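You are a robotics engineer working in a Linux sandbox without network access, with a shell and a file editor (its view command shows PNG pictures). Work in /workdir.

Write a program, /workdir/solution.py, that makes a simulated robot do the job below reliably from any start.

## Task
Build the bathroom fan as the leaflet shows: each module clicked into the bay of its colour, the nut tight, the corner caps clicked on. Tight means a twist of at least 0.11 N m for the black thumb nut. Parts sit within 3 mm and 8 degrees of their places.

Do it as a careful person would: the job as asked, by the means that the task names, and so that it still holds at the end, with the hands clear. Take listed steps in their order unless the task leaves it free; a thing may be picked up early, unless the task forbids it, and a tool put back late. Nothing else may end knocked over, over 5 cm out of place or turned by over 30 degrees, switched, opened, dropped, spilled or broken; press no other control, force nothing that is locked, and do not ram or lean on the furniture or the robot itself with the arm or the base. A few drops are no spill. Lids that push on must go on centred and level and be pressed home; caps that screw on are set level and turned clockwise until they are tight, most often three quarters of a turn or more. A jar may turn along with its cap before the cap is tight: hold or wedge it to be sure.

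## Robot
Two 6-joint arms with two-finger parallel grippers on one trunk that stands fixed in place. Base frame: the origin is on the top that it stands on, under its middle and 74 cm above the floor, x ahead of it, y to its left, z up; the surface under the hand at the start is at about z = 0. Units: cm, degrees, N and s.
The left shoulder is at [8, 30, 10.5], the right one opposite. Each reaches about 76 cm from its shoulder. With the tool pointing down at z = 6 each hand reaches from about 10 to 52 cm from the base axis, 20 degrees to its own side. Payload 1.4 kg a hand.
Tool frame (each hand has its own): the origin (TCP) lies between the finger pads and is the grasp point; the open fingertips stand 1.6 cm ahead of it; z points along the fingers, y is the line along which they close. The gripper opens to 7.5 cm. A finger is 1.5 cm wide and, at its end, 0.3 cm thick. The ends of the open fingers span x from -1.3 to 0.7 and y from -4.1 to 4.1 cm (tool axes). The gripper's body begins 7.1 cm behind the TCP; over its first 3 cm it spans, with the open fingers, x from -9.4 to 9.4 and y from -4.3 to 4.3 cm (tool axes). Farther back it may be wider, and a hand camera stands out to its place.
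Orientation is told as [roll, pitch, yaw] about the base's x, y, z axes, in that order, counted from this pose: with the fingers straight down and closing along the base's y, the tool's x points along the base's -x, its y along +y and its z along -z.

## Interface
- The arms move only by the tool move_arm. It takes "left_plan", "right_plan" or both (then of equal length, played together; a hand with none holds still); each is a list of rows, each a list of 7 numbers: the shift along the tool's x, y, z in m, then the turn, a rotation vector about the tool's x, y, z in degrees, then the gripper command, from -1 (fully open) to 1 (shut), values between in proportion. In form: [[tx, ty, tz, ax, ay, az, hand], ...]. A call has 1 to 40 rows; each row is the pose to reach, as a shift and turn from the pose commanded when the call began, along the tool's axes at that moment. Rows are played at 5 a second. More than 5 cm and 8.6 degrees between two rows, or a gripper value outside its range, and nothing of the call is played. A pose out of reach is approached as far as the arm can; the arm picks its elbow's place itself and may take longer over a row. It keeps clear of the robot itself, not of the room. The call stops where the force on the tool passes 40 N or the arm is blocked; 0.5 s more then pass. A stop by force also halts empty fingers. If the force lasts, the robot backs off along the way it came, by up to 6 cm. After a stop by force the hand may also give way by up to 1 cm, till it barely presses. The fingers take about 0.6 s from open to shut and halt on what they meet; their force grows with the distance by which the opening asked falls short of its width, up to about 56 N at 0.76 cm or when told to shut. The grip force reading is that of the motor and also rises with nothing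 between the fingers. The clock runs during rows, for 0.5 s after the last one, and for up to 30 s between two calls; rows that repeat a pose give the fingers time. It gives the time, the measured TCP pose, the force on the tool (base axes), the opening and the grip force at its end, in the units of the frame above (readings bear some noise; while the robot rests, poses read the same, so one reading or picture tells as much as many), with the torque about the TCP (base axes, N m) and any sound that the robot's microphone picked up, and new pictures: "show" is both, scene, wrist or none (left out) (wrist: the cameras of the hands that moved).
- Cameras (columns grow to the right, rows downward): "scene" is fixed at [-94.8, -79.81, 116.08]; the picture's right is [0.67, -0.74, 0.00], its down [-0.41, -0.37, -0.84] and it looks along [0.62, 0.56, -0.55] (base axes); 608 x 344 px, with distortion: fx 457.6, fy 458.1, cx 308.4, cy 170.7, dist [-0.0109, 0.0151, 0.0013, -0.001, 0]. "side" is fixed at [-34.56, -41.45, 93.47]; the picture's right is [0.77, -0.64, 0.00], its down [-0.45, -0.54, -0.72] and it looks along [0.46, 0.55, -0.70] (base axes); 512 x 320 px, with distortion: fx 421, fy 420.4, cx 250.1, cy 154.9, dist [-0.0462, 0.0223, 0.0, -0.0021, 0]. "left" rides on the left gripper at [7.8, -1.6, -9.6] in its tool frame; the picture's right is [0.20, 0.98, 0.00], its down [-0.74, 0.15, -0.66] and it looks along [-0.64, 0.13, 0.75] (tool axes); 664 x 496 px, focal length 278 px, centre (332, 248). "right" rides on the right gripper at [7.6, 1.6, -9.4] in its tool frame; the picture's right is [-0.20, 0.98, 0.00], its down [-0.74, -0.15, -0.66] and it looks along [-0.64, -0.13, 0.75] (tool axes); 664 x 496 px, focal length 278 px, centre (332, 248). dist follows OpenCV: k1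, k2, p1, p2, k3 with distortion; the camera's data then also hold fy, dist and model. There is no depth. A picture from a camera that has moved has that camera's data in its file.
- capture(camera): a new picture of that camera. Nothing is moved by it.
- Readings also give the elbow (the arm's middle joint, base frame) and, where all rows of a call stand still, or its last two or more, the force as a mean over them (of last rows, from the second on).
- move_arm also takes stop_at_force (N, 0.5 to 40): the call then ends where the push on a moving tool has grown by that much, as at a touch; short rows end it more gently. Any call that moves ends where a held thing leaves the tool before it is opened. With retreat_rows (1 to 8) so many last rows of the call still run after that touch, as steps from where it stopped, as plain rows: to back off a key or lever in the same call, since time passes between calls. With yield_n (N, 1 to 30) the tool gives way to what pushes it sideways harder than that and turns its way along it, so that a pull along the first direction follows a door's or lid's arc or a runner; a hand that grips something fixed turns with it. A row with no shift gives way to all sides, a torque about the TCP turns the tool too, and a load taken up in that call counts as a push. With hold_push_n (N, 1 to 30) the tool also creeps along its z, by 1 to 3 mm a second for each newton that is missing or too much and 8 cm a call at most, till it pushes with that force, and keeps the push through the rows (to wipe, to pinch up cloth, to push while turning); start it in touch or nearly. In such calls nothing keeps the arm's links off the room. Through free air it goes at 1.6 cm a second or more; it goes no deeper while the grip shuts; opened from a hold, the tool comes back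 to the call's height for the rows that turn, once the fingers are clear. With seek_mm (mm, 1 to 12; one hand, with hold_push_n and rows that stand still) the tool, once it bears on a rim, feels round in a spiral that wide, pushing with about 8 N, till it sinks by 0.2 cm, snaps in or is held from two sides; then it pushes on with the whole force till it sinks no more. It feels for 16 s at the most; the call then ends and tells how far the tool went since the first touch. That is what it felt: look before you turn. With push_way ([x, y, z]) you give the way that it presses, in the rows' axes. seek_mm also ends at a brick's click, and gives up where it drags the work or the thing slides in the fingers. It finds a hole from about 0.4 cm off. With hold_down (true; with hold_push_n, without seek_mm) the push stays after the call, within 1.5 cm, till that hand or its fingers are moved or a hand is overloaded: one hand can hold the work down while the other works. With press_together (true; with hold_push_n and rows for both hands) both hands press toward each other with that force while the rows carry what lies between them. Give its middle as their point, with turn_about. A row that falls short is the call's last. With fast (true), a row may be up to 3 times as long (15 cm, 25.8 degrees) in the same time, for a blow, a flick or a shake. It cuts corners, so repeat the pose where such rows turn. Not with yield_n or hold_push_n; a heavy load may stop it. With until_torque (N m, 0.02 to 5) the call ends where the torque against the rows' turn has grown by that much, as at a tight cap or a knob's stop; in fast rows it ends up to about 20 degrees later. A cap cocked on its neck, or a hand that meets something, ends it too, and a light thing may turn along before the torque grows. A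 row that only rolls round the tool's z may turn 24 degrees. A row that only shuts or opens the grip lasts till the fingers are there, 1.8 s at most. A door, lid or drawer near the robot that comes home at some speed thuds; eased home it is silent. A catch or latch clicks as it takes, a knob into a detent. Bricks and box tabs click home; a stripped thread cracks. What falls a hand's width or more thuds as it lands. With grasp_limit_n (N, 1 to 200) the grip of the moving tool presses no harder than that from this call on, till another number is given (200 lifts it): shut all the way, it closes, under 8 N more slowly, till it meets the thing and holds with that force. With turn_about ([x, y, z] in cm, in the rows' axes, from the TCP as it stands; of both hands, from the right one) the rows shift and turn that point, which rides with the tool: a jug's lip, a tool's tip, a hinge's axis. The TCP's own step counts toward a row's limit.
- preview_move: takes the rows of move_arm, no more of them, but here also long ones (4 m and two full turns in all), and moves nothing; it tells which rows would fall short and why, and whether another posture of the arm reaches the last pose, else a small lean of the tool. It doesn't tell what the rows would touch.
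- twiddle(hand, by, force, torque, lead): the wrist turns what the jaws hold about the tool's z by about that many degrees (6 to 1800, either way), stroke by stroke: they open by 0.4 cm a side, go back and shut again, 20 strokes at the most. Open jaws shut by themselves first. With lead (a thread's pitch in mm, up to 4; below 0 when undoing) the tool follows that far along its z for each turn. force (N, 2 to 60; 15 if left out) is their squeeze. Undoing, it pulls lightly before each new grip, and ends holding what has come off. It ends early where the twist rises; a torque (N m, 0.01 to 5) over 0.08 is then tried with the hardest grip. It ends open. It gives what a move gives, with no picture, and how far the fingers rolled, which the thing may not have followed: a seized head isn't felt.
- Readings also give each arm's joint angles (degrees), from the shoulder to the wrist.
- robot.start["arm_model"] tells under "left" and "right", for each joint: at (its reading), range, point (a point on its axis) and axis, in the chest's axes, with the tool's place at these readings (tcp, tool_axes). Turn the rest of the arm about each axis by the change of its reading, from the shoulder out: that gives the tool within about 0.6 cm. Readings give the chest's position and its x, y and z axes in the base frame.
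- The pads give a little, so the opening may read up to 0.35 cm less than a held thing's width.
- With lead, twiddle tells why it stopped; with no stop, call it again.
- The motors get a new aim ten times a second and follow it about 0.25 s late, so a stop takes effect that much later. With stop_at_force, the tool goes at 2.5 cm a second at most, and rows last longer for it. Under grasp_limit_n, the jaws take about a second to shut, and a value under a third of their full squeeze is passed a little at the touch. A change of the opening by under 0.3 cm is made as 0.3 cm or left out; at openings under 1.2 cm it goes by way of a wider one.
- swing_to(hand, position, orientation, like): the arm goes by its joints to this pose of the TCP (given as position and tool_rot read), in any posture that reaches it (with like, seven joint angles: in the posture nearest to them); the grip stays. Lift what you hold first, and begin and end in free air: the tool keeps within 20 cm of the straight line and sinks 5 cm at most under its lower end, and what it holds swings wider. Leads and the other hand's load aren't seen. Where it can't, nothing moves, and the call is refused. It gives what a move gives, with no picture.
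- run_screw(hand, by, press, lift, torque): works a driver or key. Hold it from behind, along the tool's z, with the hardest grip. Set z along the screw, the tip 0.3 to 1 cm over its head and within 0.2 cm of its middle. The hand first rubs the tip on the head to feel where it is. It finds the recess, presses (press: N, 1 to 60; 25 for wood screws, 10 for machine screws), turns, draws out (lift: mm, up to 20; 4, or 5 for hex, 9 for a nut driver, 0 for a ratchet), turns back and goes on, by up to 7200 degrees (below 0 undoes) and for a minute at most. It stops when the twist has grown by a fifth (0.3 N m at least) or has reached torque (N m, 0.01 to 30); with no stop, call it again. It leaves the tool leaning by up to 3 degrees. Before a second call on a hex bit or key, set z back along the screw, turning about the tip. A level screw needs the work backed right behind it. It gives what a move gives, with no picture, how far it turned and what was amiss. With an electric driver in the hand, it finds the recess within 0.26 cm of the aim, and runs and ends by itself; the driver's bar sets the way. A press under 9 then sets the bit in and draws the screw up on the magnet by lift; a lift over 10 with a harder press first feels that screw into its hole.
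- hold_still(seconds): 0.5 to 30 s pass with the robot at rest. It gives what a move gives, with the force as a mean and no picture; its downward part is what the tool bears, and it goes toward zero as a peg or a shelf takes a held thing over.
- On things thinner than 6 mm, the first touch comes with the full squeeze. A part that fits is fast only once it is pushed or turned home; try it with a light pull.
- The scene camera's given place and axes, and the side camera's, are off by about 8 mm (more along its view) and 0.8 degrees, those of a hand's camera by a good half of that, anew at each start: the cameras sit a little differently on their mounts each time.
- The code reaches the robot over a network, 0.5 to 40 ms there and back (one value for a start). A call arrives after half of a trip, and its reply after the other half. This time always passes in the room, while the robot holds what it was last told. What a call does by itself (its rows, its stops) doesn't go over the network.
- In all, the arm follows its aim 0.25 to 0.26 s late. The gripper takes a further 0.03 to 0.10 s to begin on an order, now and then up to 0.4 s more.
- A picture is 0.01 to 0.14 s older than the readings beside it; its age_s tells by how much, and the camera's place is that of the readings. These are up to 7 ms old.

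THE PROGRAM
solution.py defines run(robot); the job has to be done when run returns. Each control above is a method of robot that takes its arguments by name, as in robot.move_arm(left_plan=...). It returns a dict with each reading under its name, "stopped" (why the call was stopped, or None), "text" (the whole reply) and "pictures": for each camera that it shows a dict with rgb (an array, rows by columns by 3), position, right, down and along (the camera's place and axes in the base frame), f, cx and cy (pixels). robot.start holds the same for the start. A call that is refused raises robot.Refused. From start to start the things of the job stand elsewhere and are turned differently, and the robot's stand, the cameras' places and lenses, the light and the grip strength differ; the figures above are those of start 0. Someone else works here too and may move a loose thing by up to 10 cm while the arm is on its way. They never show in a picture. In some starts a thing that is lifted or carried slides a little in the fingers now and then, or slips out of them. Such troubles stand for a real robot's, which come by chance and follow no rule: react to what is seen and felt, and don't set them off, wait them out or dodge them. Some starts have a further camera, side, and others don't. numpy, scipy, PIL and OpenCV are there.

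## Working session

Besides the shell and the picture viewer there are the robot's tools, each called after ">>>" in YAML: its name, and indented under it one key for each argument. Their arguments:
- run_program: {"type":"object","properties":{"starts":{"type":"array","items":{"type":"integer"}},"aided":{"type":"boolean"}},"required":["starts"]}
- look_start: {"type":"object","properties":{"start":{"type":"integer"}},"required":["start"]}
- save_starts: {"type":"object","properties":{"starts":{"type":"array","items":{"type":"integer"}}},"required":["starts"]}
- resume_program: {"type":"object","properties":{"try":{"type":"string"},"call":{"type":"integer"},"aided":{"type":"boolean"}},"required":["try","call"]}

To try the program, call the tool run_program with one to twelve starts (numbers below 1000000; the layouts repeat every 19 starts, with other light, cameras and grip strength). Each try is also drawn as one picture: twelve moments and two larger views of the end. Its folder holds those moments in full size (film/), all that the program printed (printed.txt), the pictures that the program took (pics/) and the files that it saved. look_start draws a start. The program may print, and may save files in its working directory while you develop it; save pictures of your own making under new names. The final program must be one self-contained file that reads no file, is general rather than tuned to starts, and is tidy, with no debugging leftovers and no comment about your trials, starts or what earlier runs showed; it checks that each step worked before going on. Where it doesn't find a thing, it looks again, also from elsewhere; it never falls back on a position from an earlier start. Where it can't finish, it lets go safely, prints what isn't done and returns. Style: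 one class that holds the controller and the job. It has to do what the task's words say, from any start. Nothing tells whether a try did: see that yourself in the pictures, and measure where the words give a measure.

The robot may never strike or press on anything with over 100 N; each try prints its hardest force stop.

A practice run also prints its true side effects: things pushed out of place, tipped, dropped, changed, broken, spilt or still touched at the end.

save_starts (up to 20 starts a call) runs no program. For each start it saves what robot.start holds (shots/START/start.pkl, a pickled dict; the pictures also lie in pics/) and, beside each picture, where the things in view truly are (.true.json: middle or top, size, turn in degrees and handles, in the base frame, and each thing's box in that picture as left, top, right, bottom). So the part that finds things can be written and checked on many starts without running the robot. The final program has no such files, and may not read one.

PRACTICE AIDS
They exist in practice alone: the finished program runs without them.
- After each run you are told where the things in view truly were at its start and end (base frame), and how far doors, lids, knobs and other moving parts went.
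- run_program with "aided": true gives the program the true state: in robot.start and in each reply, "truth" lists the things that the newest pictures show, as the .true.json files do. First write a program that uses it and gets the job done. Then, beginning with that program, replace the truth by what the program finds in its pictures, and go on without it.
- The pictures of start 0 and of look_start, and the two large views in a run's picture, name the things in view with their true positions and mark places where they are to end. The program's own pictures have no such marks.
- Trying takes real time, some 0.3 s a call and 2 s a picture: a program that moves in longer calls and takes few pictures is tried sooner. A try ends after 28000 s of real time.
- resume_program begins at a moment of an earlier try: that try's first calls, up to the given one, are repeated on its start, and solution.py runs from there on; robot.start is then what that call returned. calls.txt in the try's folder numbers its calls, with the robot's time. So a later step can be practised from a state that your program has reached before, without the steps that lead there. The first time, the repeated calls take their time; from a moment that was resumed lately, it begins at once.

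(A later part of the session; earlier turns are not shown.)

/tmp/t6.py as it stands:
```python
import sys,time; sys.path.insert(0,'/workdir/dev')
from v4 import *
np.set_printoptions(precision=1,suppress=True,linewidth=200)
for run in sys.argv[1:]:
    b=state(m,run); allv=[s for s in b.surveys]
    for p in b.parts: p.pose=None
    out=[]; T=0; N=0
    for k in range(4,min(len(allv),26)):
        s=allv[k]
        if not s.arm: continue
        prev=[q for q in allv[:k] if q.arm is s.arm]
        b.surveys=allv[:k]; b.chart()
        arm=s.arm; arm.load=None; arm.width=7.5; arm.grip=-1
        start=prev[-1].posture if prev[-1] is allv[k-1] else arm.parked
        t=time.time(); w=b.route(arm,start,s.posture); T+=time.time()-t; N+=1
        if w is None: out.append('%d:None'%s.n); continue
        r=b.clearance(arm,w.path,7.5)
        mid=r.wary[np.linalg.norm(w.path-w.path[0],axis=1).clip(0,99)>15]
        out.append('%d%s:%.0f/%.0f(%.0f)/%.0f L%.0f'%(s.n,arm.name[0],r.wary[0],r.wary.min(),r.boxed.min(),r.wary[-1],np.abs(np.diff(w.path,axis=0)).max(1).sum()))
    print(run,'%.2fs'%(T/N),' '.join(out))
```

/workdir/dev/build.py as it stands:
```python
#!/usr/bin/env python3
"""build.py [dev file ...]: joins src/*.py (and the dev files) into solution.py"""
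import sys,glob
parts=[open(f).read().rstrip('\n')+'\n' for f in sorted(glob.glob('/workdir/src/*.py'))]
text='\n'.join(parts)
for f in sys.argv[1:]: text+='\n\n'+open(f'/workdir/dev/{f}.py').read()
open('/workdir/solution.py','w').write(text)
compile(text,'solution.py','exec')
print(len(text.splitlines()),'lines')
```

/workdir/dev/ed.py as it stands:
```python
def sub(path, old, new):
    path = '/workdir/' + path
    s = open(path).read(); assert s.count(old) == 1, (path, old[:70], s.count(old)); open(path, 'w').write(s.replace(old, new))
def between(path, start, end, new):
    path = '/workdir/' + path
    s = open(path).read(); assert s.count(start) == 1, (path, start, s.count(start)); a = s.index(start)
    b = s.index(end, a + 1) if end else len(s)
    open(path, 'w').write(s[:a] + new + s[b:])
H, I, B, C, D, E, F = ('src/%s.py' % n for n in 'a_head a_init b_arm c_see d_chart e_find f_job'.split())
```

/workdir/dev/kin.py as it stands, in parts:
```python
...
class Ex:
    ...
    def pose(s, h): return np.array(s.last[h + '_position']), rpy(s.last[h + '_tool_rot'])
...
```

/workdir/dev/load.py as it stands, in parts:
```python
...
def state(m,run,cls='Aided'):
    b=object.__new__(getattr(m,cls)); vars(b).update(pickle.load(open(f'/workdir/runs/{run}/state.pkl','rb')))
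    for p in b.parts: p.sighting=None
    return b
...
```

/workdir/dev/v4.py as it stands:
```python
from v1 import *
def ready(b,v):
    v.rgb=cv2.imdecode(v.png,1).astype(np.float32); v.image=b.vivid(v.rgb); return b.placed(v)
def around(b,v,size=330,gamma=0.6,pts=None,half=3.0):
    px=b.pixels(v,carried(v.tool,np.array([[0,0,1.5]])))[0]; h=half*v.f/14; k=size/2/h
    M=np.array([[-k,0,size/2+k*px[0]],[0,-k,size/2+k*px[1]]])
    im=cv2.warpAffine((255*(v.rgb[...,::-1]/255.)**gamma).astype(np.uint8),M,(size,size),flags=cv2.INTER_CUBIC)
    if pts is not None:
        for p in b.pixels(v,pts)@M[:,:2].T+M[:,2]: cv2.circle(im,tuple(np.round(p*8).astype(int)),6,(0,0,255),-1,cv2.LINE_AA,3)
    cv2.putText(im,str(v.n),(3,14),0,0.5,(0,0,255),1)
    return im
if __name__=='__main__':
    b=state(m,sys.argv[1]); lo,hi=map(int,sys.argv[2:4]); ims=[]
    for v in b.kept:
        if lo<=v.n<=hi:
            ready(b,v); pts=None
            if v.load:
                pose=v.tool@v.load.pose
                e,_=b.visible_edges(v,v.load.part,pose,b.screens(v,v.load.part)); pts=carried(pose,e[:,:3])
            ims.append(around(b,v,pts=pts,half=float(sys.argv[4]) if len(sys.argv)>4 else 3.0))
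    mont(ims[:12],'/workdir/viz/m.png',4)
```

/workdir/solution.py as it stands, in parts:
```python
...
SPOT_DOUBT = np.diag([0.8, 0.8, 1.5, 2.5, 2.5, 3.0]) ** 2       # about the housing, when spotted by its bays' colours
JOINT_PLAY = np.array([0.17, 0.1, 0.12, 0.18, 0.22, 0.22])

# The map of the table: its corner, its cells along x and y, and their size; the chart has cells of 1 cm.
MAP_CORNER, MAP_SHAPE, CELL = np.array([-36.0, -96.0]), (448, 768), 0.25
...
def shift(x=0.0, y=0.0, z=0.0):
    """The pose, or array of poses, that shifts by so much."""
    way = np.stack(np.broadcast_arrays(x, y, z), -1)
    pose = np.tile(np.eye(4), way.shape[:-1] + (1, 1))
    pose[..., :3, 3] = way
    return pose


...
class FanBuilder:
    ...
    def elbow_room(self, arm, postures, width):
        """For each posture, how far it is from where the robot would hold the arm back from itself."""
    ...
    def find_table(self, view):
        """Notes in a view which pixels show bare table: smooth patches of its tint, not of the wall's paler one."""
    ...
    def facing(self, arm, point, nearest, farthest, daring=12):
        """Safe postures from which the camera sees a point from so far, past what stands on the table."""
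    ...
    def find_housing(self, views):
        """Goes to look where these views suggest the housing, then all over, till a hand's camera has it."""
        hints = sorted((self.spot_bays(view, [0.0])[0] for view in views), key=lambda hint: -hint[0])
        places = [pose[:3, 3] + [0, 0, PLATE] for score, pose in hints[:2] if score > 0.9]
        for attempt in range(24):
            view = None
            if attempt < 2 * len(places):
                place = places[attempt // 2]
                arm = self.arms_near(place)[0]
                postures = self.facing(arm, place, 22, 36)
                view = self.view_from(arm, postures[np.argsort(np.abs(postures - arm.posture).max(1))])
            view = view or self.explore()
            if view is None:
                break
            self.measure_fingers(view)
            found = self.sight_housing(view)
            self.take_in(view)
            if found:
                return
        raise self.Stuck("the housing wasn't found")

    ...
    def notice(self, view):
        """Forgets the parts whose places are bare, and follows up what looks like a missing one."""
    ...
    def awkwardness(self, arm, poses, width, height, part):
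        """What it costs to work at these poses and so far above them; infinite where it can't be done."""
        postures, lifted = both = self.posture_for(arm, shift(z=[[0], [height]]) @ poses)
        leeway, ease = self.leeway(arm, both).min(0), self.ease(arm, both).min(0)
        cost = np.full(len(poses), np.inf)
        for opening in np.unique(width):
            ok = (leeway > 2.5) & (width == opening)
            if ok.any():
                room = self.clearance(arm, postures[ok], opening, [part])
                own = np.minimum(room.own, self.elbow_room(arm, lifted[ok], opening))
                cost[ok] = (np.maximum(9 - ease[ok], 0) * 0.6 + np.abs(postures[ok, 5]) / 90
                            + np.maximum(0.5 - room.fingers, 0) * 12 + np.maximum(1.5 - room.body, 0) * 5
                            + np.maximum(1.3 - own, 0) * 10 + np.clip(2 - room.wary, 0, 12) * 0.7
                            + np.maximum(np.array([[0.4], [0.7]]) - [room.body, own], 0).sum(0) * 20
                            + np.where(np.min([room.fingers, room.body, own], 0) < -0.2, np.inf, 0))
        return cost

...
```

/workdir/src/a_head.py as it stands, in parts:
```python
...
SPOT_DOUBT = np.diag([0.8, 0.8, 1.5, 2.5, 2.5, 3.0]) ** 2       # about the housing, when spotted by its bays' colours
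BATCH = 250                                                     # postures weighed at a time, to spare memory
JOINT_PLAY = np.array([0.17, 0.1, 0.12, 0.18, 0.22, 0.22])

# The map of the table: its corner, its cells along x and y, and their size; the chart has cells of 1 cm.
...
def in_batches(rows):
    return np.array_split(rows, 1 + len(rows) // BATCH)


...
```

View /workdir/viz/m.png

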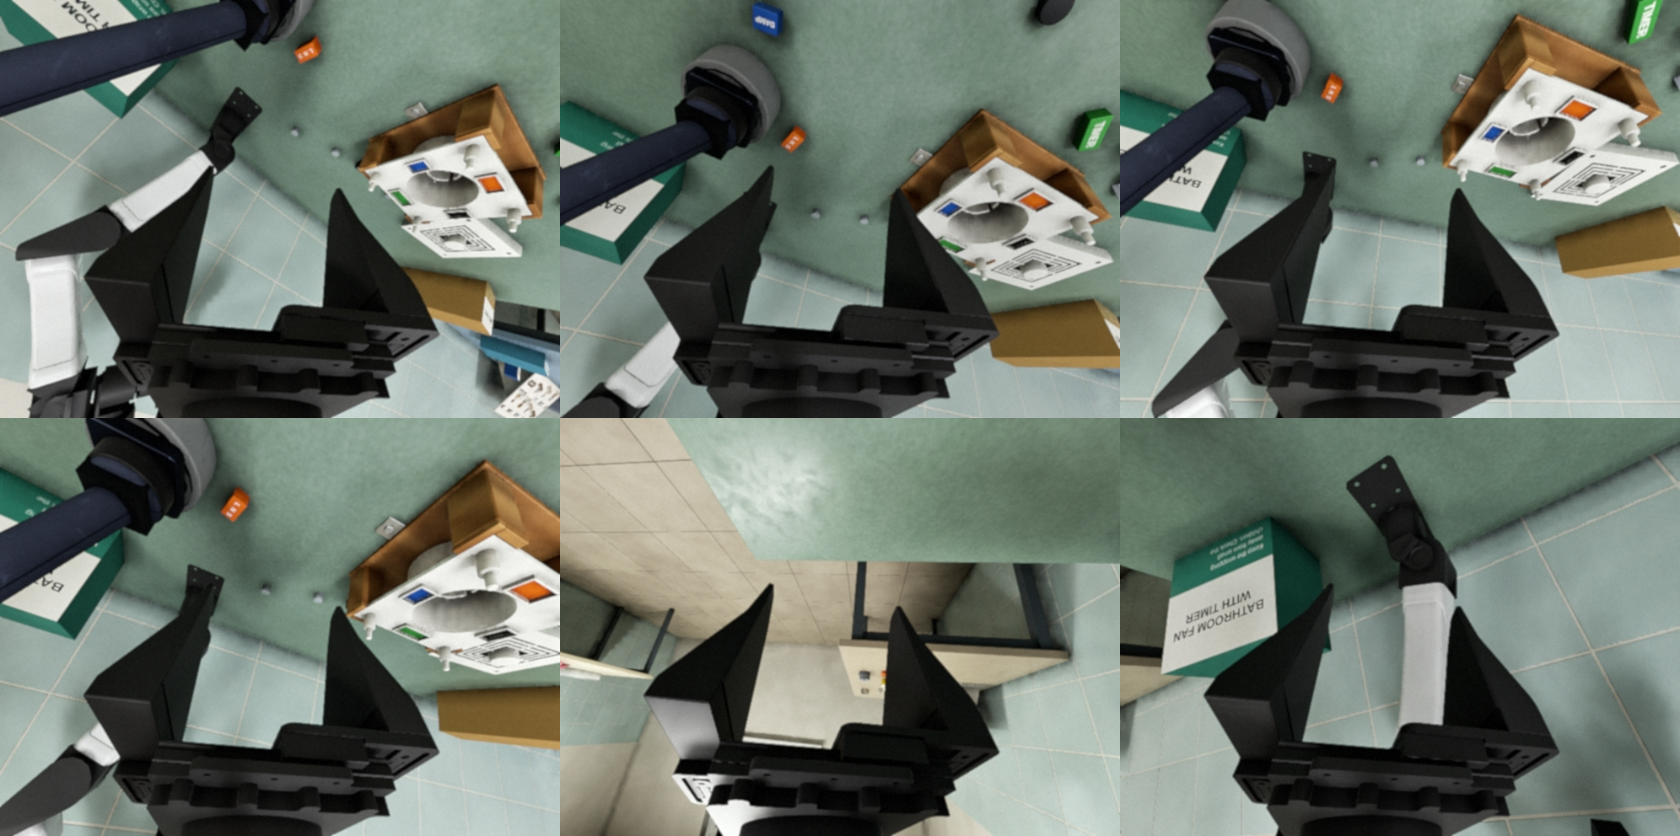

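```bash
cd /workdir/dev; python3 - <<'EOF'
from ed import *
sub(E,"postures = self.facing(arm, place, 22, 36)","postures = self.facing(arm, place, *((17, 27) if attempt % 2 else (22, 36)))")
sub(H,'''BATCH = 250                                                     # postures weighed at a time, to spare memory
JOINT_PLAY = np.array([0.17, 0.1, 0.12, 0.18, 0.22, 0.22])
''','''JOINT_PLAY = np.array([0.17, 0.1, 0.12, 0.18, 0.22, 0.22])
BATCH = 250                                                     # postures weighed at a time, to spare memory
''')
sub(F,'''                own = np.minimum(room.own, self.elbow_room(arm, lifted[ok], opening))
''','''                own = np.minimum(room.own, np.concatenate([self.elbow_room(arm, some, opening) for some in in_batches(lifted[ok])]))
''')
EOF
python3 /tmp/t7.py 2>&1 | grep -v "^#" | head -9; python3 /tmp/t6.py 056_start260 | cut -c1-300; cat > /tmp/t8.py <<'EOF'
import sys; sys.path.insert(0,'/workdir/dev')
from v4 import *
b=state(m,'056_start296')
for p in b.parts: p.pose=None; p.fitted=False; p.sighting=None
b.leads=[]
caps=[p for p in b.parts if p.kind=='cap']; caps[0].pose=shift(31.3,-10.8)
b.robot=Record(true=lambda k:[],housing0=None,n=0)
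b.mark=lambda: b.housing
for v in b.kept:
    if v.n in (117,119,121):
        ready(b,v); b.find_table(v); b.notice(v)
        print(v.n,[(p.kind,p.pose[:2,3].round(1)) for p in b.parts if p.pose is not None])
EOF
python3 /tmp/t8.py | grep -v "^#"; cd ..; python3 dev/build.py; python3 -m pyflakes solution.py 2>&1 | head; awk 'length>140' solution.py | wc -l; grep -n "print(" solution.py; grep -n "truth\|open(\|pickle" solution.py; cp solution.py final_058.py; rm -rf src_058; cp -r src src_058
```

```text
ways 26 MB 5.6s
25.2 [-1.3 -9.9  0. ] [-0.1  0.4 -0.9] 33 0.5689655172413793
26.6 [-1.3 -9.9  0. ] [ 0.   0.5 -0.9] 58 1.0
30.1 [-1.3 -9.9  0. ] [-0.1  0.5 -0.9] 6 0.10344827586206896
27.4 [-1.3 -9.9  0. ] [-0.   0.7 -0.8] 58 1.0
33.2 [-1.3 -9.9  0. ] [-0.   0.4 -0.9] 30 0.5172413793103449
35.1 [-1.3 -9.9  0. ] [ 0.   0.5 -0.9] 22 0.3793103448275862
explore 30 MB 1.7s
facing 38 MB 0.1s
056_start260 0.14s 10l:5/-7(4)/6 L117 13l:6/5(5)/5 L53 15l:5/2(2)/3 L99 18l:3/0(0)/4 L99 20l:4/4(4)/7 L31 22l:7/4(4)/4 L52 24l:4/1(1)/2 L70 29r:4/1(1)/1 L78 31r:1/1(1)/10 L22 35l:7/-1(-1)/-1 L98 39r:4/-2(-2)/-2 L48 42r:-1/-1(-1)/12 L99 47l:7/3(3)/3 L39 50l:3/3(3)/3 L96 55l:3/1(2)/3 L198 61r:4/-3(-3)
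117 [('black', array([ 31.1, -10.3])), ('cap', array([ 25.7, -13.1])), ('cap', array([ 17.2, -17.1]))]
119 [('black', array([ 31.1, -10.3])), ('cap', array([ 25.7, -13.1])), ('cap', array([ 17.2, -17.1]))]
121 [('black', array([ 31.1, -10.3])), ('cap', array([ 25.7, -13.1])), ('cap', array([ 17.2, -17.1]))]
2031 lines
python3.13: No module named pyflakes
2
1964:                print("Setback:", setback)
2021:            print("Stopped:", trouble)
2026:                print("While withdrawing:", trouble)
2027:        print("Not done: " + ", ".join(part.kind for part in steps) if steps else "The fan is built.")
```

>>> run_program:
  starts: [400,401,402,403,404,405,406,407,408,409,410,411]

```text
start 400: the program ran to its end; ended at 1219 s after 634 calls; force stops 0; side effects: none; picture: runs/058_start400/film.png
truly, at the start (base frame, cm): fan motor middle [12.3, 14.4, 3.6], turned 134.0 degrees; grey impeller middle [22.3, 70.7, 1.2], turned -177.0 degrees; fan grille middle [26.6, 51.1, 1.9], turned -76.0 degrees; green timer module middle [42.0, 33.9, 0.9], turned -145.0 degrees; orange terminal block middle [32.8, 5.2, 0.9], turned -164.0 degrees; black capacitor middle [39.6, 5.2, 0.9], turned 2.0 degrees; blue damp sensor middle [0.5, 19.5, 0.9], turned -130.0 degrees; black thumb nut middle [37.7, 12.1, 0.7], turned 112.0 degrees; grey corner cap middle [39.8, 0.0, 0.7], turned 98.0 degrees; grey corner cap middle [14.3, -1.0, 0.7], turned 162.0 degrees; grey corner cap middle [25.8, 3.0, 0.7], turned 105.0 degrees; grey corner cap middle [13.7, 8.1, 0.7], turned 164.0 degrees; fan carton middle [52.0, -27.0, 8.5], turned -99.0 degrees; fan housing middle [26.5, 25.0, 5.9], turned -90.0 degrees; leaflet middle [58.7, 24.0, 13.3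], turned -96.0 degrees
truly, at the end (base frame, cm): grey impeller middle [26.6, 24.9, 6.7], turned 94.0 degrees; fan grille middle [26.6, 25.1, 9.5], turned -90.0 degrees; green timer module middle [32.7, 25.0, 8.3], turned 89.0 degrees; black capacitor middle [26.5, 31.2, 8.3], turned 90.0 degrees; grey corner cap middle [33.1, 31.6, 10.5], turned -170.0 degrees; grey corner cap middle [19.9, 18.4, 10.5], turned -167.0 degrees; grey corner cap middle [33.1, 18.4, 10.5], turned -135.0 degrees; fan carton middle [52.0, -27.0, 8.5], turned -99.0 degrees
The fan is built.

start 401: the program ran to its end; ended at 1515 s after 742 calls; force stops 0; side effects: none; picture: runs/058_start401/film.png
truly, at the start (base frame, cm): fan motor middle [15.8, 53.5, 3.6], turned -52.0 degrees; grey impeller middle [31.3, 62.2, 1.2], turned 151.0 degrees; fan grille middle [31.7, 46.1, 1.9], turned -92.0 degrees; green timer module middle [12.1, 13.5, 0.9], turned -39.0 degrees; orange terminal block middle [22.6, -14.6, 0.9], turned 123.0 degrees; black capacitor middle [28.3, 8.7, 0.9], turned 29.0 degrees; blue damp sensor middle [37.8, -8.2, 0.9], turned -156.0 degrees; black thumb nut middle [20.9, 0.3, 0.7], turned 5.0 degrees; grey corner cap middle [41.8, 23.7, 0.7], turned 30.0 degrees; grey corner cap middle [33.7, 13.4, 0.7], turned -75.0 degrees; grey corner cap middle [12.3, 26.0, 0.7], turned -25.0 degrees; grey corner cap middle [37.7, 11.3, 0.7], turned -82.0 degrees; fan carton middle [52.0, -27.0, 8.5], turned -99.0 degrees; fan housing middle [26.5, 25.0, 5.9], turned -90.0 degrees; leaflet middle [56.8, 24.8, 13.3], turned -87.0 degrees
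truly, at the end (base frame, cm): fan motor middle [26.5, 25.0, 5.4], turned 88.0 degrees; grey impeller middle [26.4, 24.9, 6.7], turned 87.0 degrees; fan grille middle [26.5, 24.9, 9.5], turned 180.0 degrees; green timer module middle [32.6, 24.9, 8.3], turned -90.0 degrees; blue damp sensor middle [26.5, 18.8, 8.3], turned -89.0 degrees; grey corner cap middle [33.1, 31.5, 10.5], turned 119.0 degrees; grey corner cap middle [33.1, 18.3, 10.5], turned -56.0 degrees; grey corner cap middle [19.9, 18.4, 10.5], turned -51.0 degrees; fan carton middle [52.0, -27.0, 8.5], turned -99.0 degrees
Setback: the cap part isn't where it was
Setback: the cap part isn't where it was
The fan is built.

start 402: the program ran to its end; ended at 1179 s after 622 calls; force stops 0; side effects: none; picture: runs/058_start402/film.png
truly, at the start (base frame, cm): grey impeller middle [23.3, 57.9, 1.2], turned 55.0 degrees; fan grille middle [40.6, 49.0, 1.9], turned -6.0 degrees; green timer module middle [23.8, 8.9, 0.9], turned 21.0 degrees; orange terminal block middle [38.2, 4.2, 0.9], turned 93.0 degrees; black capacitor middle [42.5, 18.5, 0.9], turned -95.0 degrees; blue damp sensor middle [21.4, 1.0, 0.9], turned 27.0 degrees; black thumb nut middle [37.1, 11.7, 0.7], turned 70.0 degrees; grey corner cap middle [39.8, -12.5, 0.7], turned 24.0 degrees; grey corner cap middle [38.7, 22.6, 0.7], turned 89.0 degrees; grey corner cap middle [36.4, -8.7, 0.7], turned 159.0 degrees; grey corner cap middle [27.3, -6.8, 0.7], turned 41.0 degrees; fan carton middle [52.1, -27.0, 8.5], turned -99.0 degrees; fan housing middle [26.5, 25.0, 5.9], turned -90.0 degrees; leaflet middle [62.0, 27.1, 13.3], turned -90.0 degrees
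truly, at the end (base frame, cm): fan motor middle [26.4, 25.1, 5.4], turned 88.0 degrees; grey impeller middle [26.4, 25.1, 6.7], turned 23.0 degrees; fan grille middle [26.5, 25.0, 9.5], turned -90.0 degrees; green timer module middle [32.6, 25.0, 8.3], turned -89.0 degrees; orange terminal block middle [20.3, 25.0, 8.3], turned 90.0 degrees; black capacitor middle [26.4, 31.2, 8.3], turned 90.0 degrees; blue damp sensor middle [26.4, 18.9, 8.3], turned 90.0 degrees; black thumb nut middle [26.4, 25.1, 8.6], turned 68.0 degrees; grey corner cap middle [19.8, 31.6, 10.5], turned 22.0 degrees; grey corner cap middle [33.0, 31.6, 10.5], turned 148.0 degrees; grey corner cap middle [33.0, 18.4, 10.5], turned -172.0 degrees; grey corner cap middle [19.8, 18.4, 10.5], turned 69.0 degrees; fan carton middle [52.1, -27.0, 8.5], turned -99.0 degrees
Setback: the orange part has moved
Setback: the cap part has moved
Setback: the cap part has moved
The fan is built.

start 403: the program ran to its end; ended at 1326 s after 684 calls; force stops 0; side effects: none; picture: runs/058_start403/film.png
truly, at the start (base frame, cm): fan motor middle [26.0, 62.7, 3.6], turned 150.0 degrees; grey impeller middle [14.8, 56.6, 1.2], turned -118.0 degrees; fan grille middle [37.6, 46.5, 1.9], turned 48.0 degrees; green timer module middle [13.4, 21.5, 0.9], turned 39.0 degrees; orange terminal block middle [13.5, -13.2, 0.9], turned 91.0 degrees; black capacitor middle [14.9, 12.2, 0.9], turned -15.0 degrees; blue damp sensor middle [6.0, 10.8, 0.9], turned 47.0 degrees; black thumb nut middle [22.9, 11.7, 0.7], turned 54.0 degrees; grey corner cap middle [44.5, 23.6, 0.7], turned 56.0 degrees; grey corner cap middle [39.8, 26.8, 0.7], turned 14.0 degrees; grey corner cap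 middle [35.9, 8.6, 0.7], turned 48.0 degrees; grey corner cap middle [29.4, 2.6, 0.7], turned 77.0 degrees; fan carton middle [52.0, -27.0, 8.5], turned -99.0 degrees; fan housing middle [26.5, 25.0, 5.9], turned -90.0 degrees; leaflet middle [61.2, 23.3, 13.3], turned -89.0 degrees
truly, at the end (base frame, cm): fan motor middle [26.5, 24.9, 5.4], turned 88.0 degrees; grey impeller middle [26.6, 24.9, 6.7], turned 146.0 degrees; fan grille middle [26.5, 24.9, 9.5], turned 0.0 degrees; green timer module middle [32.7, 25.0, 8.3], turned 90.0 degrees; blue damp sensor middle [26.5, 18.8, 8.3], turned 90.0 degrees; grey corner cap middle [33.1, 18.4, 10.5], turned 145.0 degrees; grey corner cap middle [33.1, 31.6, 10.5], turned -47.0 degrees; grey corner cap middle [19.9, 18.4, 10.5], turned 76.0 degrees; fan carton middle [52.0, -27.0, 8.5], turned -99.0 degrees
Setback: the nut part isn't where it was
The fan is built.

start 404: the program ran to its end; ended at 1288 s after 662 calls; force stops 0; side effects: none; picture: runs/058_start404/film.png
truly, at the start (base frame, cm): fan motor middle [41.9, 17.9, 3.6], turned -4.0 degrees; grey impeller middle [58.2, 11.9, 1.2], turned 118.0 degrees; fan grille middle [57.7, -9.8, 1.9], turned 106.0 degrees; green timer module middle [21.4, 14.5, 0.9], turned 44.0 degrees; orange terminal block middle [29.8, -16.4, 0.9], turned -96.0 degrees; black capacitor middle [48.3, 5.0, 0.9], turned 67.0 degrees; blue damp sensor middle [4.5, 12.6, 0.9], turned -131.0 degrees; black thumb nut middle [11.8, 11.8, 0.7], turned 9.0 degrees; grey corner cap middle [4.3, -8.2, 0.7], turned -164.0 degrees; grey corner cap middle [40.2, -9.0, 0.7], turned 107.0 degrees; grey corner cap middle [21.6, 1.4, 0.7], turned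 -103.0 degrees; grey corner cap middle [16.2, 24.3, 0.7], turned -117.0 degrees; leaflet middle [37.2, -34.7, 13.3], turned -178.0 degrees; fan housing middle [35.0, 3.5, 5.9], turned 180.0 degrees
truly, at the end (base frame, cm): fan motor middle [35.0, 3.5, 5.4], turned -2.0 degrees; grey impeller middle [35.0, 3.4, 6.7], turned 117.0 degrees; fan grille middle [35.0, 3.6, 9.5], turned -180.0 degrees; green timer module middle [35.0, -2.6, 8.3], turned 0.0 degrees; orange terminal block middle [34.9, 9.7, 8.3], turned -180.0 degrees; blue damp sensor middle [28.8, 3.5, 8.3], turned 0.0 degrees; black thumb nut middle [35.0, 3.5, 8.6], turned 132.0 degrees; grey corner cap middle [28.4, -3.1, 10.5], turned -17.0 degrees; grey corner cap middle [28.3, 10.1, 10.5], turned -43.0 degrees; grey corner cap middle [41.5, 10.1, 10.5], turned -106.0 degrees; grey corner cap middle [41.6, -3.1, 10.5], turned -25.0 degrees; leaflet middle [37.2, -34.7, 13.3], turned -178.0 degrees
Setback: the arm was stopped on its way
Setback: the blue part isn't where it was
The fan is built.

start 405: the program ran to its end; ended at 1140 s after 609 calls; force stops 0; side effects: none; picture: runs/058_start405/film.png
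truly, at the start (base frame, cm): fan motor middle [47.3, 57.0, 3.6], turned 3.0 degrees; grey impeller middle [13.0, 69.6, 1.2], turned 15.0 degrees; fan grille middle [31.4, 45.9, 1.9], turned -108.0 degrees; green timer module middle [27.2, 4.3, 0.9], turned 170.0 degrees; orange terminal block middle [40.2, -2.4, 0.9], turned -52.0 degrees; black capacitor middle [18.6, 2.9, 0.9], turned 69.0 degrees; blue damp sensor middle [28.9, -10.1, 0.9], turned -138.0 degrees; black thumb nut middle [23.0, 8.9, 0.7], turned -37.0 degrees; grey corner cap middle [33.5, 4.6, 0.7], turned 16.0 degrees; grey corner cap middle [40.1, 12.6, 0.7], turned -71.0 degrees; grey corner cap middle [33.3, -3.7, 0.7], turned -104.0 degrees; grey corner cap middle [13.8, 7.8, 0.7], turned -6.0 degrees; fan carton middle [52.0, -27.0, 8.5], turned -99.0 degrees; fan housing middle [26.5, 25.0, 5.9], turned -90.0 degrees; leaflet middle [57.2, 15.4, 13.3], turned -90.0 degrees
truly, at the end (base frame, cm): grey impeller middle [26.5, 25.1, 6.7], turned -83.0 degrees; fan grille middle [26.5, 24.9, 9.5], turned -180.0 degrees; green timer module middle [32.6, 25.0, 8.3], turned 89.0 degrees; black capacitor middle [26.5, 31.1, 8.3], turned 90.0 degrees; grey corner cap middle [19.9, 18.4, 10.5], turned 16.0 degrees; grey corner cap middle [33.1, 18.4, 10.5], turned -106.0 degrees; grey corner cap middle [33.1, 31.6, 10.5], turned 84.0 degrees; fan carton middle [52.0, -27.0, 8.5], turned -99.0 degrees
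The fan is built.

start 406: the program ran to its end; ended at 1259 s after 646 calls; force stops 0; side effects: none; picture: runs/058_start406/film.png
truly, at the start (base frame, cm): fan motor middle [35.2, 63.9, 3.6], turned -55.0 degrees; grey impeller middle [14.5, 46.1, 1.2], turned -47.0 degrees; fan grille middle [36.1, 49.4, 1.9], turned -84.0 degrees; green timer module middle [37.9, 1.4, 0.9], turned 71.0 degrees; orange terminal block middle [43.2, 32.0, 0.9], turned -102.0 degrees; black capacitor middle [20.8, 4.0, 0.9], turned -171.0 degrees; blue damp sensor middle [24.0, 10.1, 0.9], turned -104.0 degrees; black thumb nut middle [28.4, 3.2, 0.7], turned 28.0 degrees; grey corner cap middle [38.7, -4.2, 0.7], turned 158.0 degrees; grey corner cap middle [34.7, 37.5, 0.7], turned 168.0 degrees; grey corner cap middle [34.0, -1.2, 0.7], turned 93.0 degrees; grey corner cap middle [25.2, -5.8, 0.7], turned 129.0 degrees; fan carton middle [52.0, -27.0, 8.5], turned -99.0 degrees; fan housing middle [26.5, 25.0, 5.9], turned -90.0 degrees; leaflet middle [57.3, 36.7, 13.3], turned -87.0 degrees
truly, at the end (base frame, cm): fan motor middle [26.5, 25.0, 5.4], turned 87.0 degrees; grey impeller middle [26.6, 25.1, 6.7], turned -117.0 degrees; fan grille middle [26.5, 24.9, 9.5], turned 180.0 degrees; green timer module middle [32.7, 25.0, 8.3], turned 90.0 degrees; black capacitor middle [26.5, 31.1, 8.3], turned -90.0 degrees; grey corner cap middle [33.1, 31.6, 10.5], turned -21.0 degrees; grey corner cap middle [33.1, 18.4, 10.5], turned 48.0 degrees; grey corner cap middle [19.9, 18.4, 10.5], turned 90.0 degrees; grey corner cap middle [19.9, 31.6, 10.5], turned -173.0 degrees; fan carton middle [52.0, -27.0, 8.5], turned -99.0 degrees
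The fan is built.

start 407: the program ran to its end; ended at 1188 s after 612 calls; force stops 0; side effects: none; picture: runs/058_start407/film.png
truly, at the start (base frame, cm): fan motor middle [15.5, 53.2, 3.6], turned 58.0 degrees; grey impeller middle [22.5, 66.1, 1.2], turned -78.0 degrees; fan grille middle [33.5, 46.5, 1.9], turned -90.0 degrees; green timer module middle [42.2, 30.1, 0.9], turned 152.0 degrees; orange terminal block middle [42.7, 16.1, 0.9], turned -64.0 degrees; black capacitor middle [25.3, 8.0, 0.9], turned 14.0 degrees; blue damp sensor middle [35.0, 9.6, 0.9], turned 173.0 degrees; black thumb nut middle [42.0, 10.0, 0.7], turned -92.0 degrees; grey corner cap middle [40.8, -1.5, 0.7], turned -143.0 degrees; grey corner cap middle [45.2, -1.3, 0.7], turned 90.0 degrees; grey corner cap middle [2.4, 13.4, 0.7], turned -78.0 degrees; grey corner cap middle [28.0, -4.1, 0.7], turned 32.0 degrees; fan carton middle [52.0, -27.0, 8.5], turned -99.0 degrees; fan housing middle [26.5, 25.0, 5.9], turned -90.0 degrees; leaflet middle [56.5, 24.6, 13.3], turned -92.0 degrees
truly, at the end (base frame, cm): grey impeller middle [26.6, 24.9, 6.7], turned 123.0 degrees; fan grille middle [26.5, 25.0, 9.5], turned 180.0 degrees; green timer module middle [32.6, 25.0, 8.3], turned 89.0 degrees; black capacitor middle [26.5, 31.2, 8.3], turned 90.0 degrees; grey corner cap middle [19.9, 18.4, 10.5], turned -143.0 degrees; grey corner cap middle [33.1, 31.6, 10.5], turned 121.0 degrees; grey corner cap middle [33.1, 18.4, 10.5], turned 29.0 degrees; fan carton middle [52.0, -27.0, 8.5], turned -99.0 degrees
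Setback: no arm can get the green part to its place
The fan is built.

start 408: the program ran to its end; ended at 1296 s after 648 calls; force stops 0; side effects: none; picture: runs/058_start408/film.png
truly, at the start (base frame, cm): fan motor middle [53.2, -36.2, 3.6], turned 152.0 degrees; grey impeller middle [55.3, -62.8, 1.2], turned 67.0 degrees; fan grille middle [33.2, -52.5, 1.9], turned -43.0 degrees; green timer module middle [20.8, -13.2, 0.9], turned 178.0 degrees; orange terminal block middle [39.0, -17.7, 0.9], turned 36.0 degrees; black capacitor middle [33.0, -16.5, 0.9], turned -42.0 degrees; blue damp sensor middle [12.4, -20.8, 0.9], turned 22.0 degrees; black thumb nut middle [12.4, -34.4, 0.7], turned -91.0 degrees; grey corner cap middle [26.3, -14.8, 0.7], turned -145.0 degrees; grey corner cap middle [14.8, -15.0, 0.7], turned 142.0 degrees; grey corner cap middle [24.4, -9.1, 0.7], turned -22.0 degrees; grey corner cap middle [29.5, -6.7, 0.7], turned 128.0 degrees; leaflet middle [1.3, -53.2, 13.3], turned 134.0 degrees; fan housing middle [27.2, -29.3, 5.9], turned 135.0 degrees
truly, at the end (base frame, cm): fan motor middle [27.2, -29.4, 5.4], turned 133.0 degrees; grey impeller middle [27.4, -29.4, 6.7], turned 169.0 degrees; fan grille middle [27.2, -29.3, 9.5], turned -45.0 degrees; green timer module middle [22.9, -33.7, 8.3], turned 136.0 degrees; orange terminal block middle [31.6, -25.0, 8.3], turned -45.0 degrees; black capacitor middle [31.6, -33.7, 8.3], turned -45.0 degrees; grey corner cap middle [27.2, -38.7, 10.5], turned -160.0 degrees; grey corner cap middle [17.9, -29.4, 10.5], turned 96.0 degrees; grey corner cap middle [36.5, -29.4, 10.5], turned -67.0 degrees; grey corner cap middle [27.2, -20.0, 10.5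], turned 112.0 degrees; leaflet middle [1.3, -53.2, 13.3], turned 134.0 degrees; fan housing middle [27.2, -29.4, 5.9], turned 135.0 degrees
The fan is built.

start 409: the program ran to its end; ended at 1169 s after 626 calls; force stops 0; side effects: none; picture: runs/058_start409/film.png
truly, at the start (base frame, cm): fan motor middle [40.5, 26.4, 3.6], turned 70.0 degrees; grey impeller middle [12.8, 59.6, 1.2], turned 46.0 degrees; fan grille middle [32.7, 46.1, 1.9], turned -119.0 degrees; green timer module middle [39.3, 16.7, 0.9], turned 51.0 degrees; orange terminal block middle [38.3, -0.9, 0.9], turned 36.0 degrees; black capacitor middle [29.2, 9.8, 0.9], turned -111.0 degrees; blue damp sensor middle [20.2, 5.6, 0.9], turned -122.0 degrees; black thumb nut middle [35.7, 11.6, 0.7], turned -165.0 degrees; grey corner cap middle [11.0, 4.5, 0.7], turned 154.0 degrees; grey corner cap middle [19.9, -14.5, 0.7], turned 101.0 degrees; grey corner cap middle [43.5, -10.2, 0.7], turned 68.0 degrees; grey corner cap middle [48.1, 6.0, 0.7], turned 162.0 degrees; fan carton middle [52.0, -27.0, 8.5], turned -99.0 degrees; fan housing middle [26.5, 25.0, 5.9], turned -90.0 degrees; leaflet middle [62.0, 34.1, 13.3], turned -88.0 degrees
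truly, at the end (base frame, cm): fan motor middle [26.5, 24.9, 5.4], turned -92.0 degrees; grey impeller middle [26.5, 25.0, 6.7], turned -49.0 degrees; fan grille middle [26.5, 24.9, 9.5], turned 180.0 degrees; green timer module middle [32.7, 25.0, 8.3], turned -90.0 degrees; black capacitor middle [26.5, 31.1, 8.3], turned -89.0 degrees; grey corner cap middle [33.1, 31.6, 10.5], turned -116.0 degrees; grey corner cap middle [33.1, 18.4, 10.5], turned 101.0 degrees; grey corner cap middle [19.9, 18.4, 10.5], turned 70.0 degrees; fan carton middle [52.0, -27.0, 8.5], turned -99.0 degrees
Setback: the cap part isn't where it was
Setback: the cap part isn't where it was
The fan is built.

start 410: the program ran to its end; ended at 1249 s after 625 calls; force stops 0; side effects: none; picture: runs/058_start410/film.png
truly, at the start (base frame, cm): fan motor middle [44.3, 19.3, 3.6], turned 59.0 degrees; grey impeller middle [51.2, 16.6, 1.2], turned -158.0 degrees; fan grille middle [58.8, -4.8, 1.9], turned -170.0 degrees; green timer module middle [37.4, 16.4, 0.9], turned -43.0 degrees; orange terminal block middle [8.0, -2.8, 0.9], turned -108.0 degrees; black capacitor middle [30.8, -10.1, 0.9], turned 7.0 degrees; blue damp sensor middle [1.9, 9.3, 0.9], turned 100.0 degrees; black thumb nut middle [23.6, 21.2, 0.7], turned 52.0 degrees; grey corner cap middle [41.4, -11.0, 0.7], turned 165.0 degrees; grey corner cap middle [16.9, -17.2, 0.7], turned 131.0 degrees; grey corner cap middle [25.5, -13.1, 0.7], turned 65.0 degrees; grey corner cap middle [15.8, 19.8, 0.7], turned 139.0 degrees; fan housing middle [35.0, 3.5, 5.9], turned -180.0 degrees
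truly, at the end (base frame, cm): fan motor middle [34.9, 3.5, 5.4], turned -2.0 degrees; grey impeller middle [35.0, 3.6, 6.7], turned -146.0 degrees; fan grille middle [34.9, 3.5, 9.5], turned 180.0 degrees; green timer module middle [34.9, -2.6, 8.3], turned 0.0 degrees; orange terminal block middle [34.9, 9.7, 8.3], turned -180.0 degrees; black capacitor middle [41.1, 3.5, 8.3], turned -1.0 degrees; blue damp sensor middle [28.8, 3.5, 8.3], turned 180.0 degrees; black thumb nut middle [34.9, 3.5, 8.6], turned -2.0 degrees; grey corner cap middle [41.5, 10.1, 10.5], turned -167.0 degrees; grey corner cap middle [28.3, -3.1, 10.5], turned 94.0 degrees; grey corner cap middle [28.3, 10.1, 10.5], turned 138.0 degrees
The fan is built.

start 411: the program ran to its end; ended at 1199 s after 611 calls; force stops 0; side effects: none; picture: runs/058_start411/film.png
truly, at the start (base frame, cm): fan motor middle [2.7, 43.3, 3.6], turned 60.0 degrees; grey impeller middle [21.3, 65.5, 1.2], turned -146.0 degrees; fan grille middle [33.5, 47.1, 1.9], turned -91.0 degrees; green timer module middle [27.9, 3.3, 0.9], turned -4.0 degrees; orange terminal block middle [29.6, -2.6, 0.9], turned -132.0 degrees; black capacitor middle [40.7, 28.9, 0.9], turned 172.0 degrees; blue damp sensor middle [28.9, 7.8, 0.9], turned -152.0 degrees; black thumb nut middle [40.3, 22.5, 0.7], turned 67.0 degrees; grey corner cap middle [36.6, 11.5, 0.7], turned 163.0 degrees; grey corner cap middle [39.3, 4.9, 0.7], turned -27.0 degrees; grey corner cap middle [21.1, -3.3, 0.7], turned 113.0 degrees; grey corner cap middle [35.7, -2.0, 0.7], turned 62.0 degrees; fan carton middle [52.1, -26.8, 8.5], turned -99.0 degrees; fan housing middle [26.5, 25.0, 5.9], turned -90.0 degrees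; leaflet middle [57.4, 26.8, 13.3], turned -85.0 degrees
truly, at the end (base frame, cm): fan motor middle [26.5, 25.0, 5.4], turned -92.0 degrees; grey impeller middle [26.5, 25.0, 6.7], turned 123.0 degrees; fan grille middle [26.5, 25.0, 9.5], turned -180.0 degrees; green timer module middle [32.6, 25.0, 8.3], turned -90.0 degrees; blue damp sensor middle [26.5, 18.9, 8.3], turned -90.0 degrees; grey corner cap middle [33.1, 18.4, 10.5], turned 164.0 degrees; grey corner cap middle [19.9, 18.4, 10.5], turned -25.0 degrees; grey corner cap middle [33.1, 31.6, 10.5], turned 143.0 degrees; fan carton middle [52.1, -26.8, 8.5], turned -99.0 degrees
The fan is built.
```

```bash
cd /workdir; ls runs/058_start400; python3 - <<'EOF'
import cv2,numpy as np,glob,json
ims=[]
for n in range(400,412):
    d=f'runs/058_start{n}'
    # last hand picture: taken while the last cap is lined up; plus the film's last frame
    f=sorted(glob.glob(d+'/film/*.png'))[-1]; im=cv2.imread(f)
    print(n,f,im.shape)
    im=cv2.resize(im,(608,344)); cv2.putText(im,str(n),(5,20),0,0.7,(0,0,255),2); ims.append(im)
cv2.imwrite('viz/m.png',np.vstack([np.hstack(ims[k:k+3]) for k in range(0,12,3)]))
EOF
cat dev/pj.py | head -20; sed -n '/    def stroke/,/    def recover/p' src/f_job.py
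```

```text
calls.txt
film
film.png
pics
printed.txt
solution.py
400 runs/058_start400/film/11_1219s.png (400, 640, 3)
401 runs/058_start401/film/11_1515s.png (400, 640, 3)
402 runs/058_start402/film/11_1179s.png (400, 640, 3)
403 runs/058_start403/film/11_1326s.png (400, 640, 3)
404 runs/058_start404/film/11_1288s.png (400, 640, 3)
405 runs/058_start405/film/11_1140s.png (400, 640, 3)
406 runs/058_start406/film/11_1259s.png (400, 640, 3)
407 runs/058_start407/film/11_1188s.png (400, 640, 3)
408 runs/058_start408/film/11_1296s.png (400, 640, 3)
409 runs/058_start409/film/11_1169s.png (400, 640, 3)
410 runs/058_start410/film/11_1249s.png (400, 640, 3)
411 runs/058_start411/film/11_1199s.png (400, 640, 3)
"""pj.py RUN lo hi: tool poses and joints from the pictures' json"""
import sys,glob,json,numpy as np
sys.path.insert(0,'/workdir/runs/'+sys.argv[1])
import solution as m
np.set_printoptions(precision=2,suppress=True,linewidth=200)
B=m.FanBuilder
mount={'left':([7.8,-1.6,-9.6],[0.20,0.98,0],[-0.74,0.15,-0.66],[-0.64,0.13,0.75]),'right':([7.6,1.6,-9.4],[-0.2,0.98,0],[-0.74,-0.15,-0.66],[-0.64,-0.13,0.75])}
for f in sorted(glob.glob(f'/workdir/runs/{sys.argv[1]}/pics/*.json')):
    n,a=f.split('/')[-1][:-5].split('_')[:2]
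    if a in mount and int(sys.argv[2])<=int(n)<=int(sys.argv[3]):
        p,r,d,al=mount[a]; M=B.stated_camera(dict(position=p,right=r,down=d,along=al))
        T=B.stated_camera(json.load(open(f)))@np.linalg.inv(M)
        base=m.shift(8,30 if a=='left' else -30,10.5)
        print(n,a,T[:3,3],'tilt %.0f'%(180-m.slant(T)),B.joints_for(np.linalg.inv(base)@T).round(0))
    def stroke(self, arm, nut):
        """The longest run of the tool's poses, clockwise, in which the arm can grip the nut and turn it."""
        poses, tilts, widths = self.grasps("nut")
        costs = self.awkwardness(arm, nut.pose @ shift(z=-0.3) @ poses, widths + 1.0, 0.6, nut)
        runs = []
        for tilt in np.unique(tilts):
            ring, fine = np.tile(poses[tilts == tilt], (2, 1, 1))[::-1], np.tile(costs[tilts == tilt] < 5, 2)[::-1]
            for first in range(len(ring) // 2):
                count = int(np.cumprod(fine[first:first + 14]).sum())
                runs.append((count - abs(tilt) / 4, ring[first:first + count]))
        return max(runs, key=lambda run: run[0] * (len(run[1]) > 2))[1]

    def tighten(self, arm, nut):
        """Turns the nut down stroke by stroke, reading the twist every 10 degrees, till that has grown by enough."""
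        self.learn_arm(arm)
        stroke, twists = self.stroke(arm, nut), self.twists
        if len(stroke) < 3:
            raise self.Stuck("the hand has no room to turn the nut")
        width, needed = 2 * KINDS["nut"].radius, (KINDS["nut"].seat - NUT_HOME) / NUT_PITCH * 36
        self.reset_opening(arm, width + 1.0)
        if not self.travel(arm, self.posture_for(arm, self.above(arm, nut.pose @ stroke[0], 2.5))):
            raise self.Setback("no clear way leads to the nut")
        while len(twists) < 1.6 * needed:
            reply = self.glide(arm, nut.pose @ stroke[0], rocks=8, look=True)
            place = self.aim(self.view_of(arm, reply), nut.seat)
            self.glide(arm, place @ stroke[0], rocks=6)
            self.set_opening(arm, 0)
            if abs(arm.width - width + 0.1) > 0.35:
                raise self.Stuck("the nut is no longer on the shaft")
            for angle in np.arange(10, 15 * len(stroke) - 14, 10):
                nut.seat[2, 3] = max(nut.seat[2, 3] - NUT_PITCH / 36, NUT_HOME)
                reply = self.push(arm, place @ turn("z", -angle) @ stroke[0], 3, rocks=0, stride=2.0)
                twists.append(reply[arm.name + "_ft_torque"][2])
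                tight = len(twists) > 10 and np.mean(twists[-2:]) > np.median(twists) + NUT_TORQUE
                if tight:
                    break
            self.push(arm, self.tool(arm), 0, rocks=0)
            self.set_opening(arm, width + 1.0)
            nut.pose = self.housing.pose @ nut.seat
            if tight:
                self.glide(arm, self.above(arm, self.tool(arm), 4.0))
                if len(twists) < 0.8 * needed:
                    raise self.Setback("the nut binds before it is down")
                return
            back = [place @ turn("z", -step) @ stroke[0] for step in np.arange(angle, 0, -10)]
            self.play(arm, self.in_rows(arm, [arm.command, *self.posture_for(arm, np.array(back))]))
        raise self.Stuck("the nut doesn't get tight")

    # ------------------------------------------------------------------ the job

    def recover(self, arm):
```

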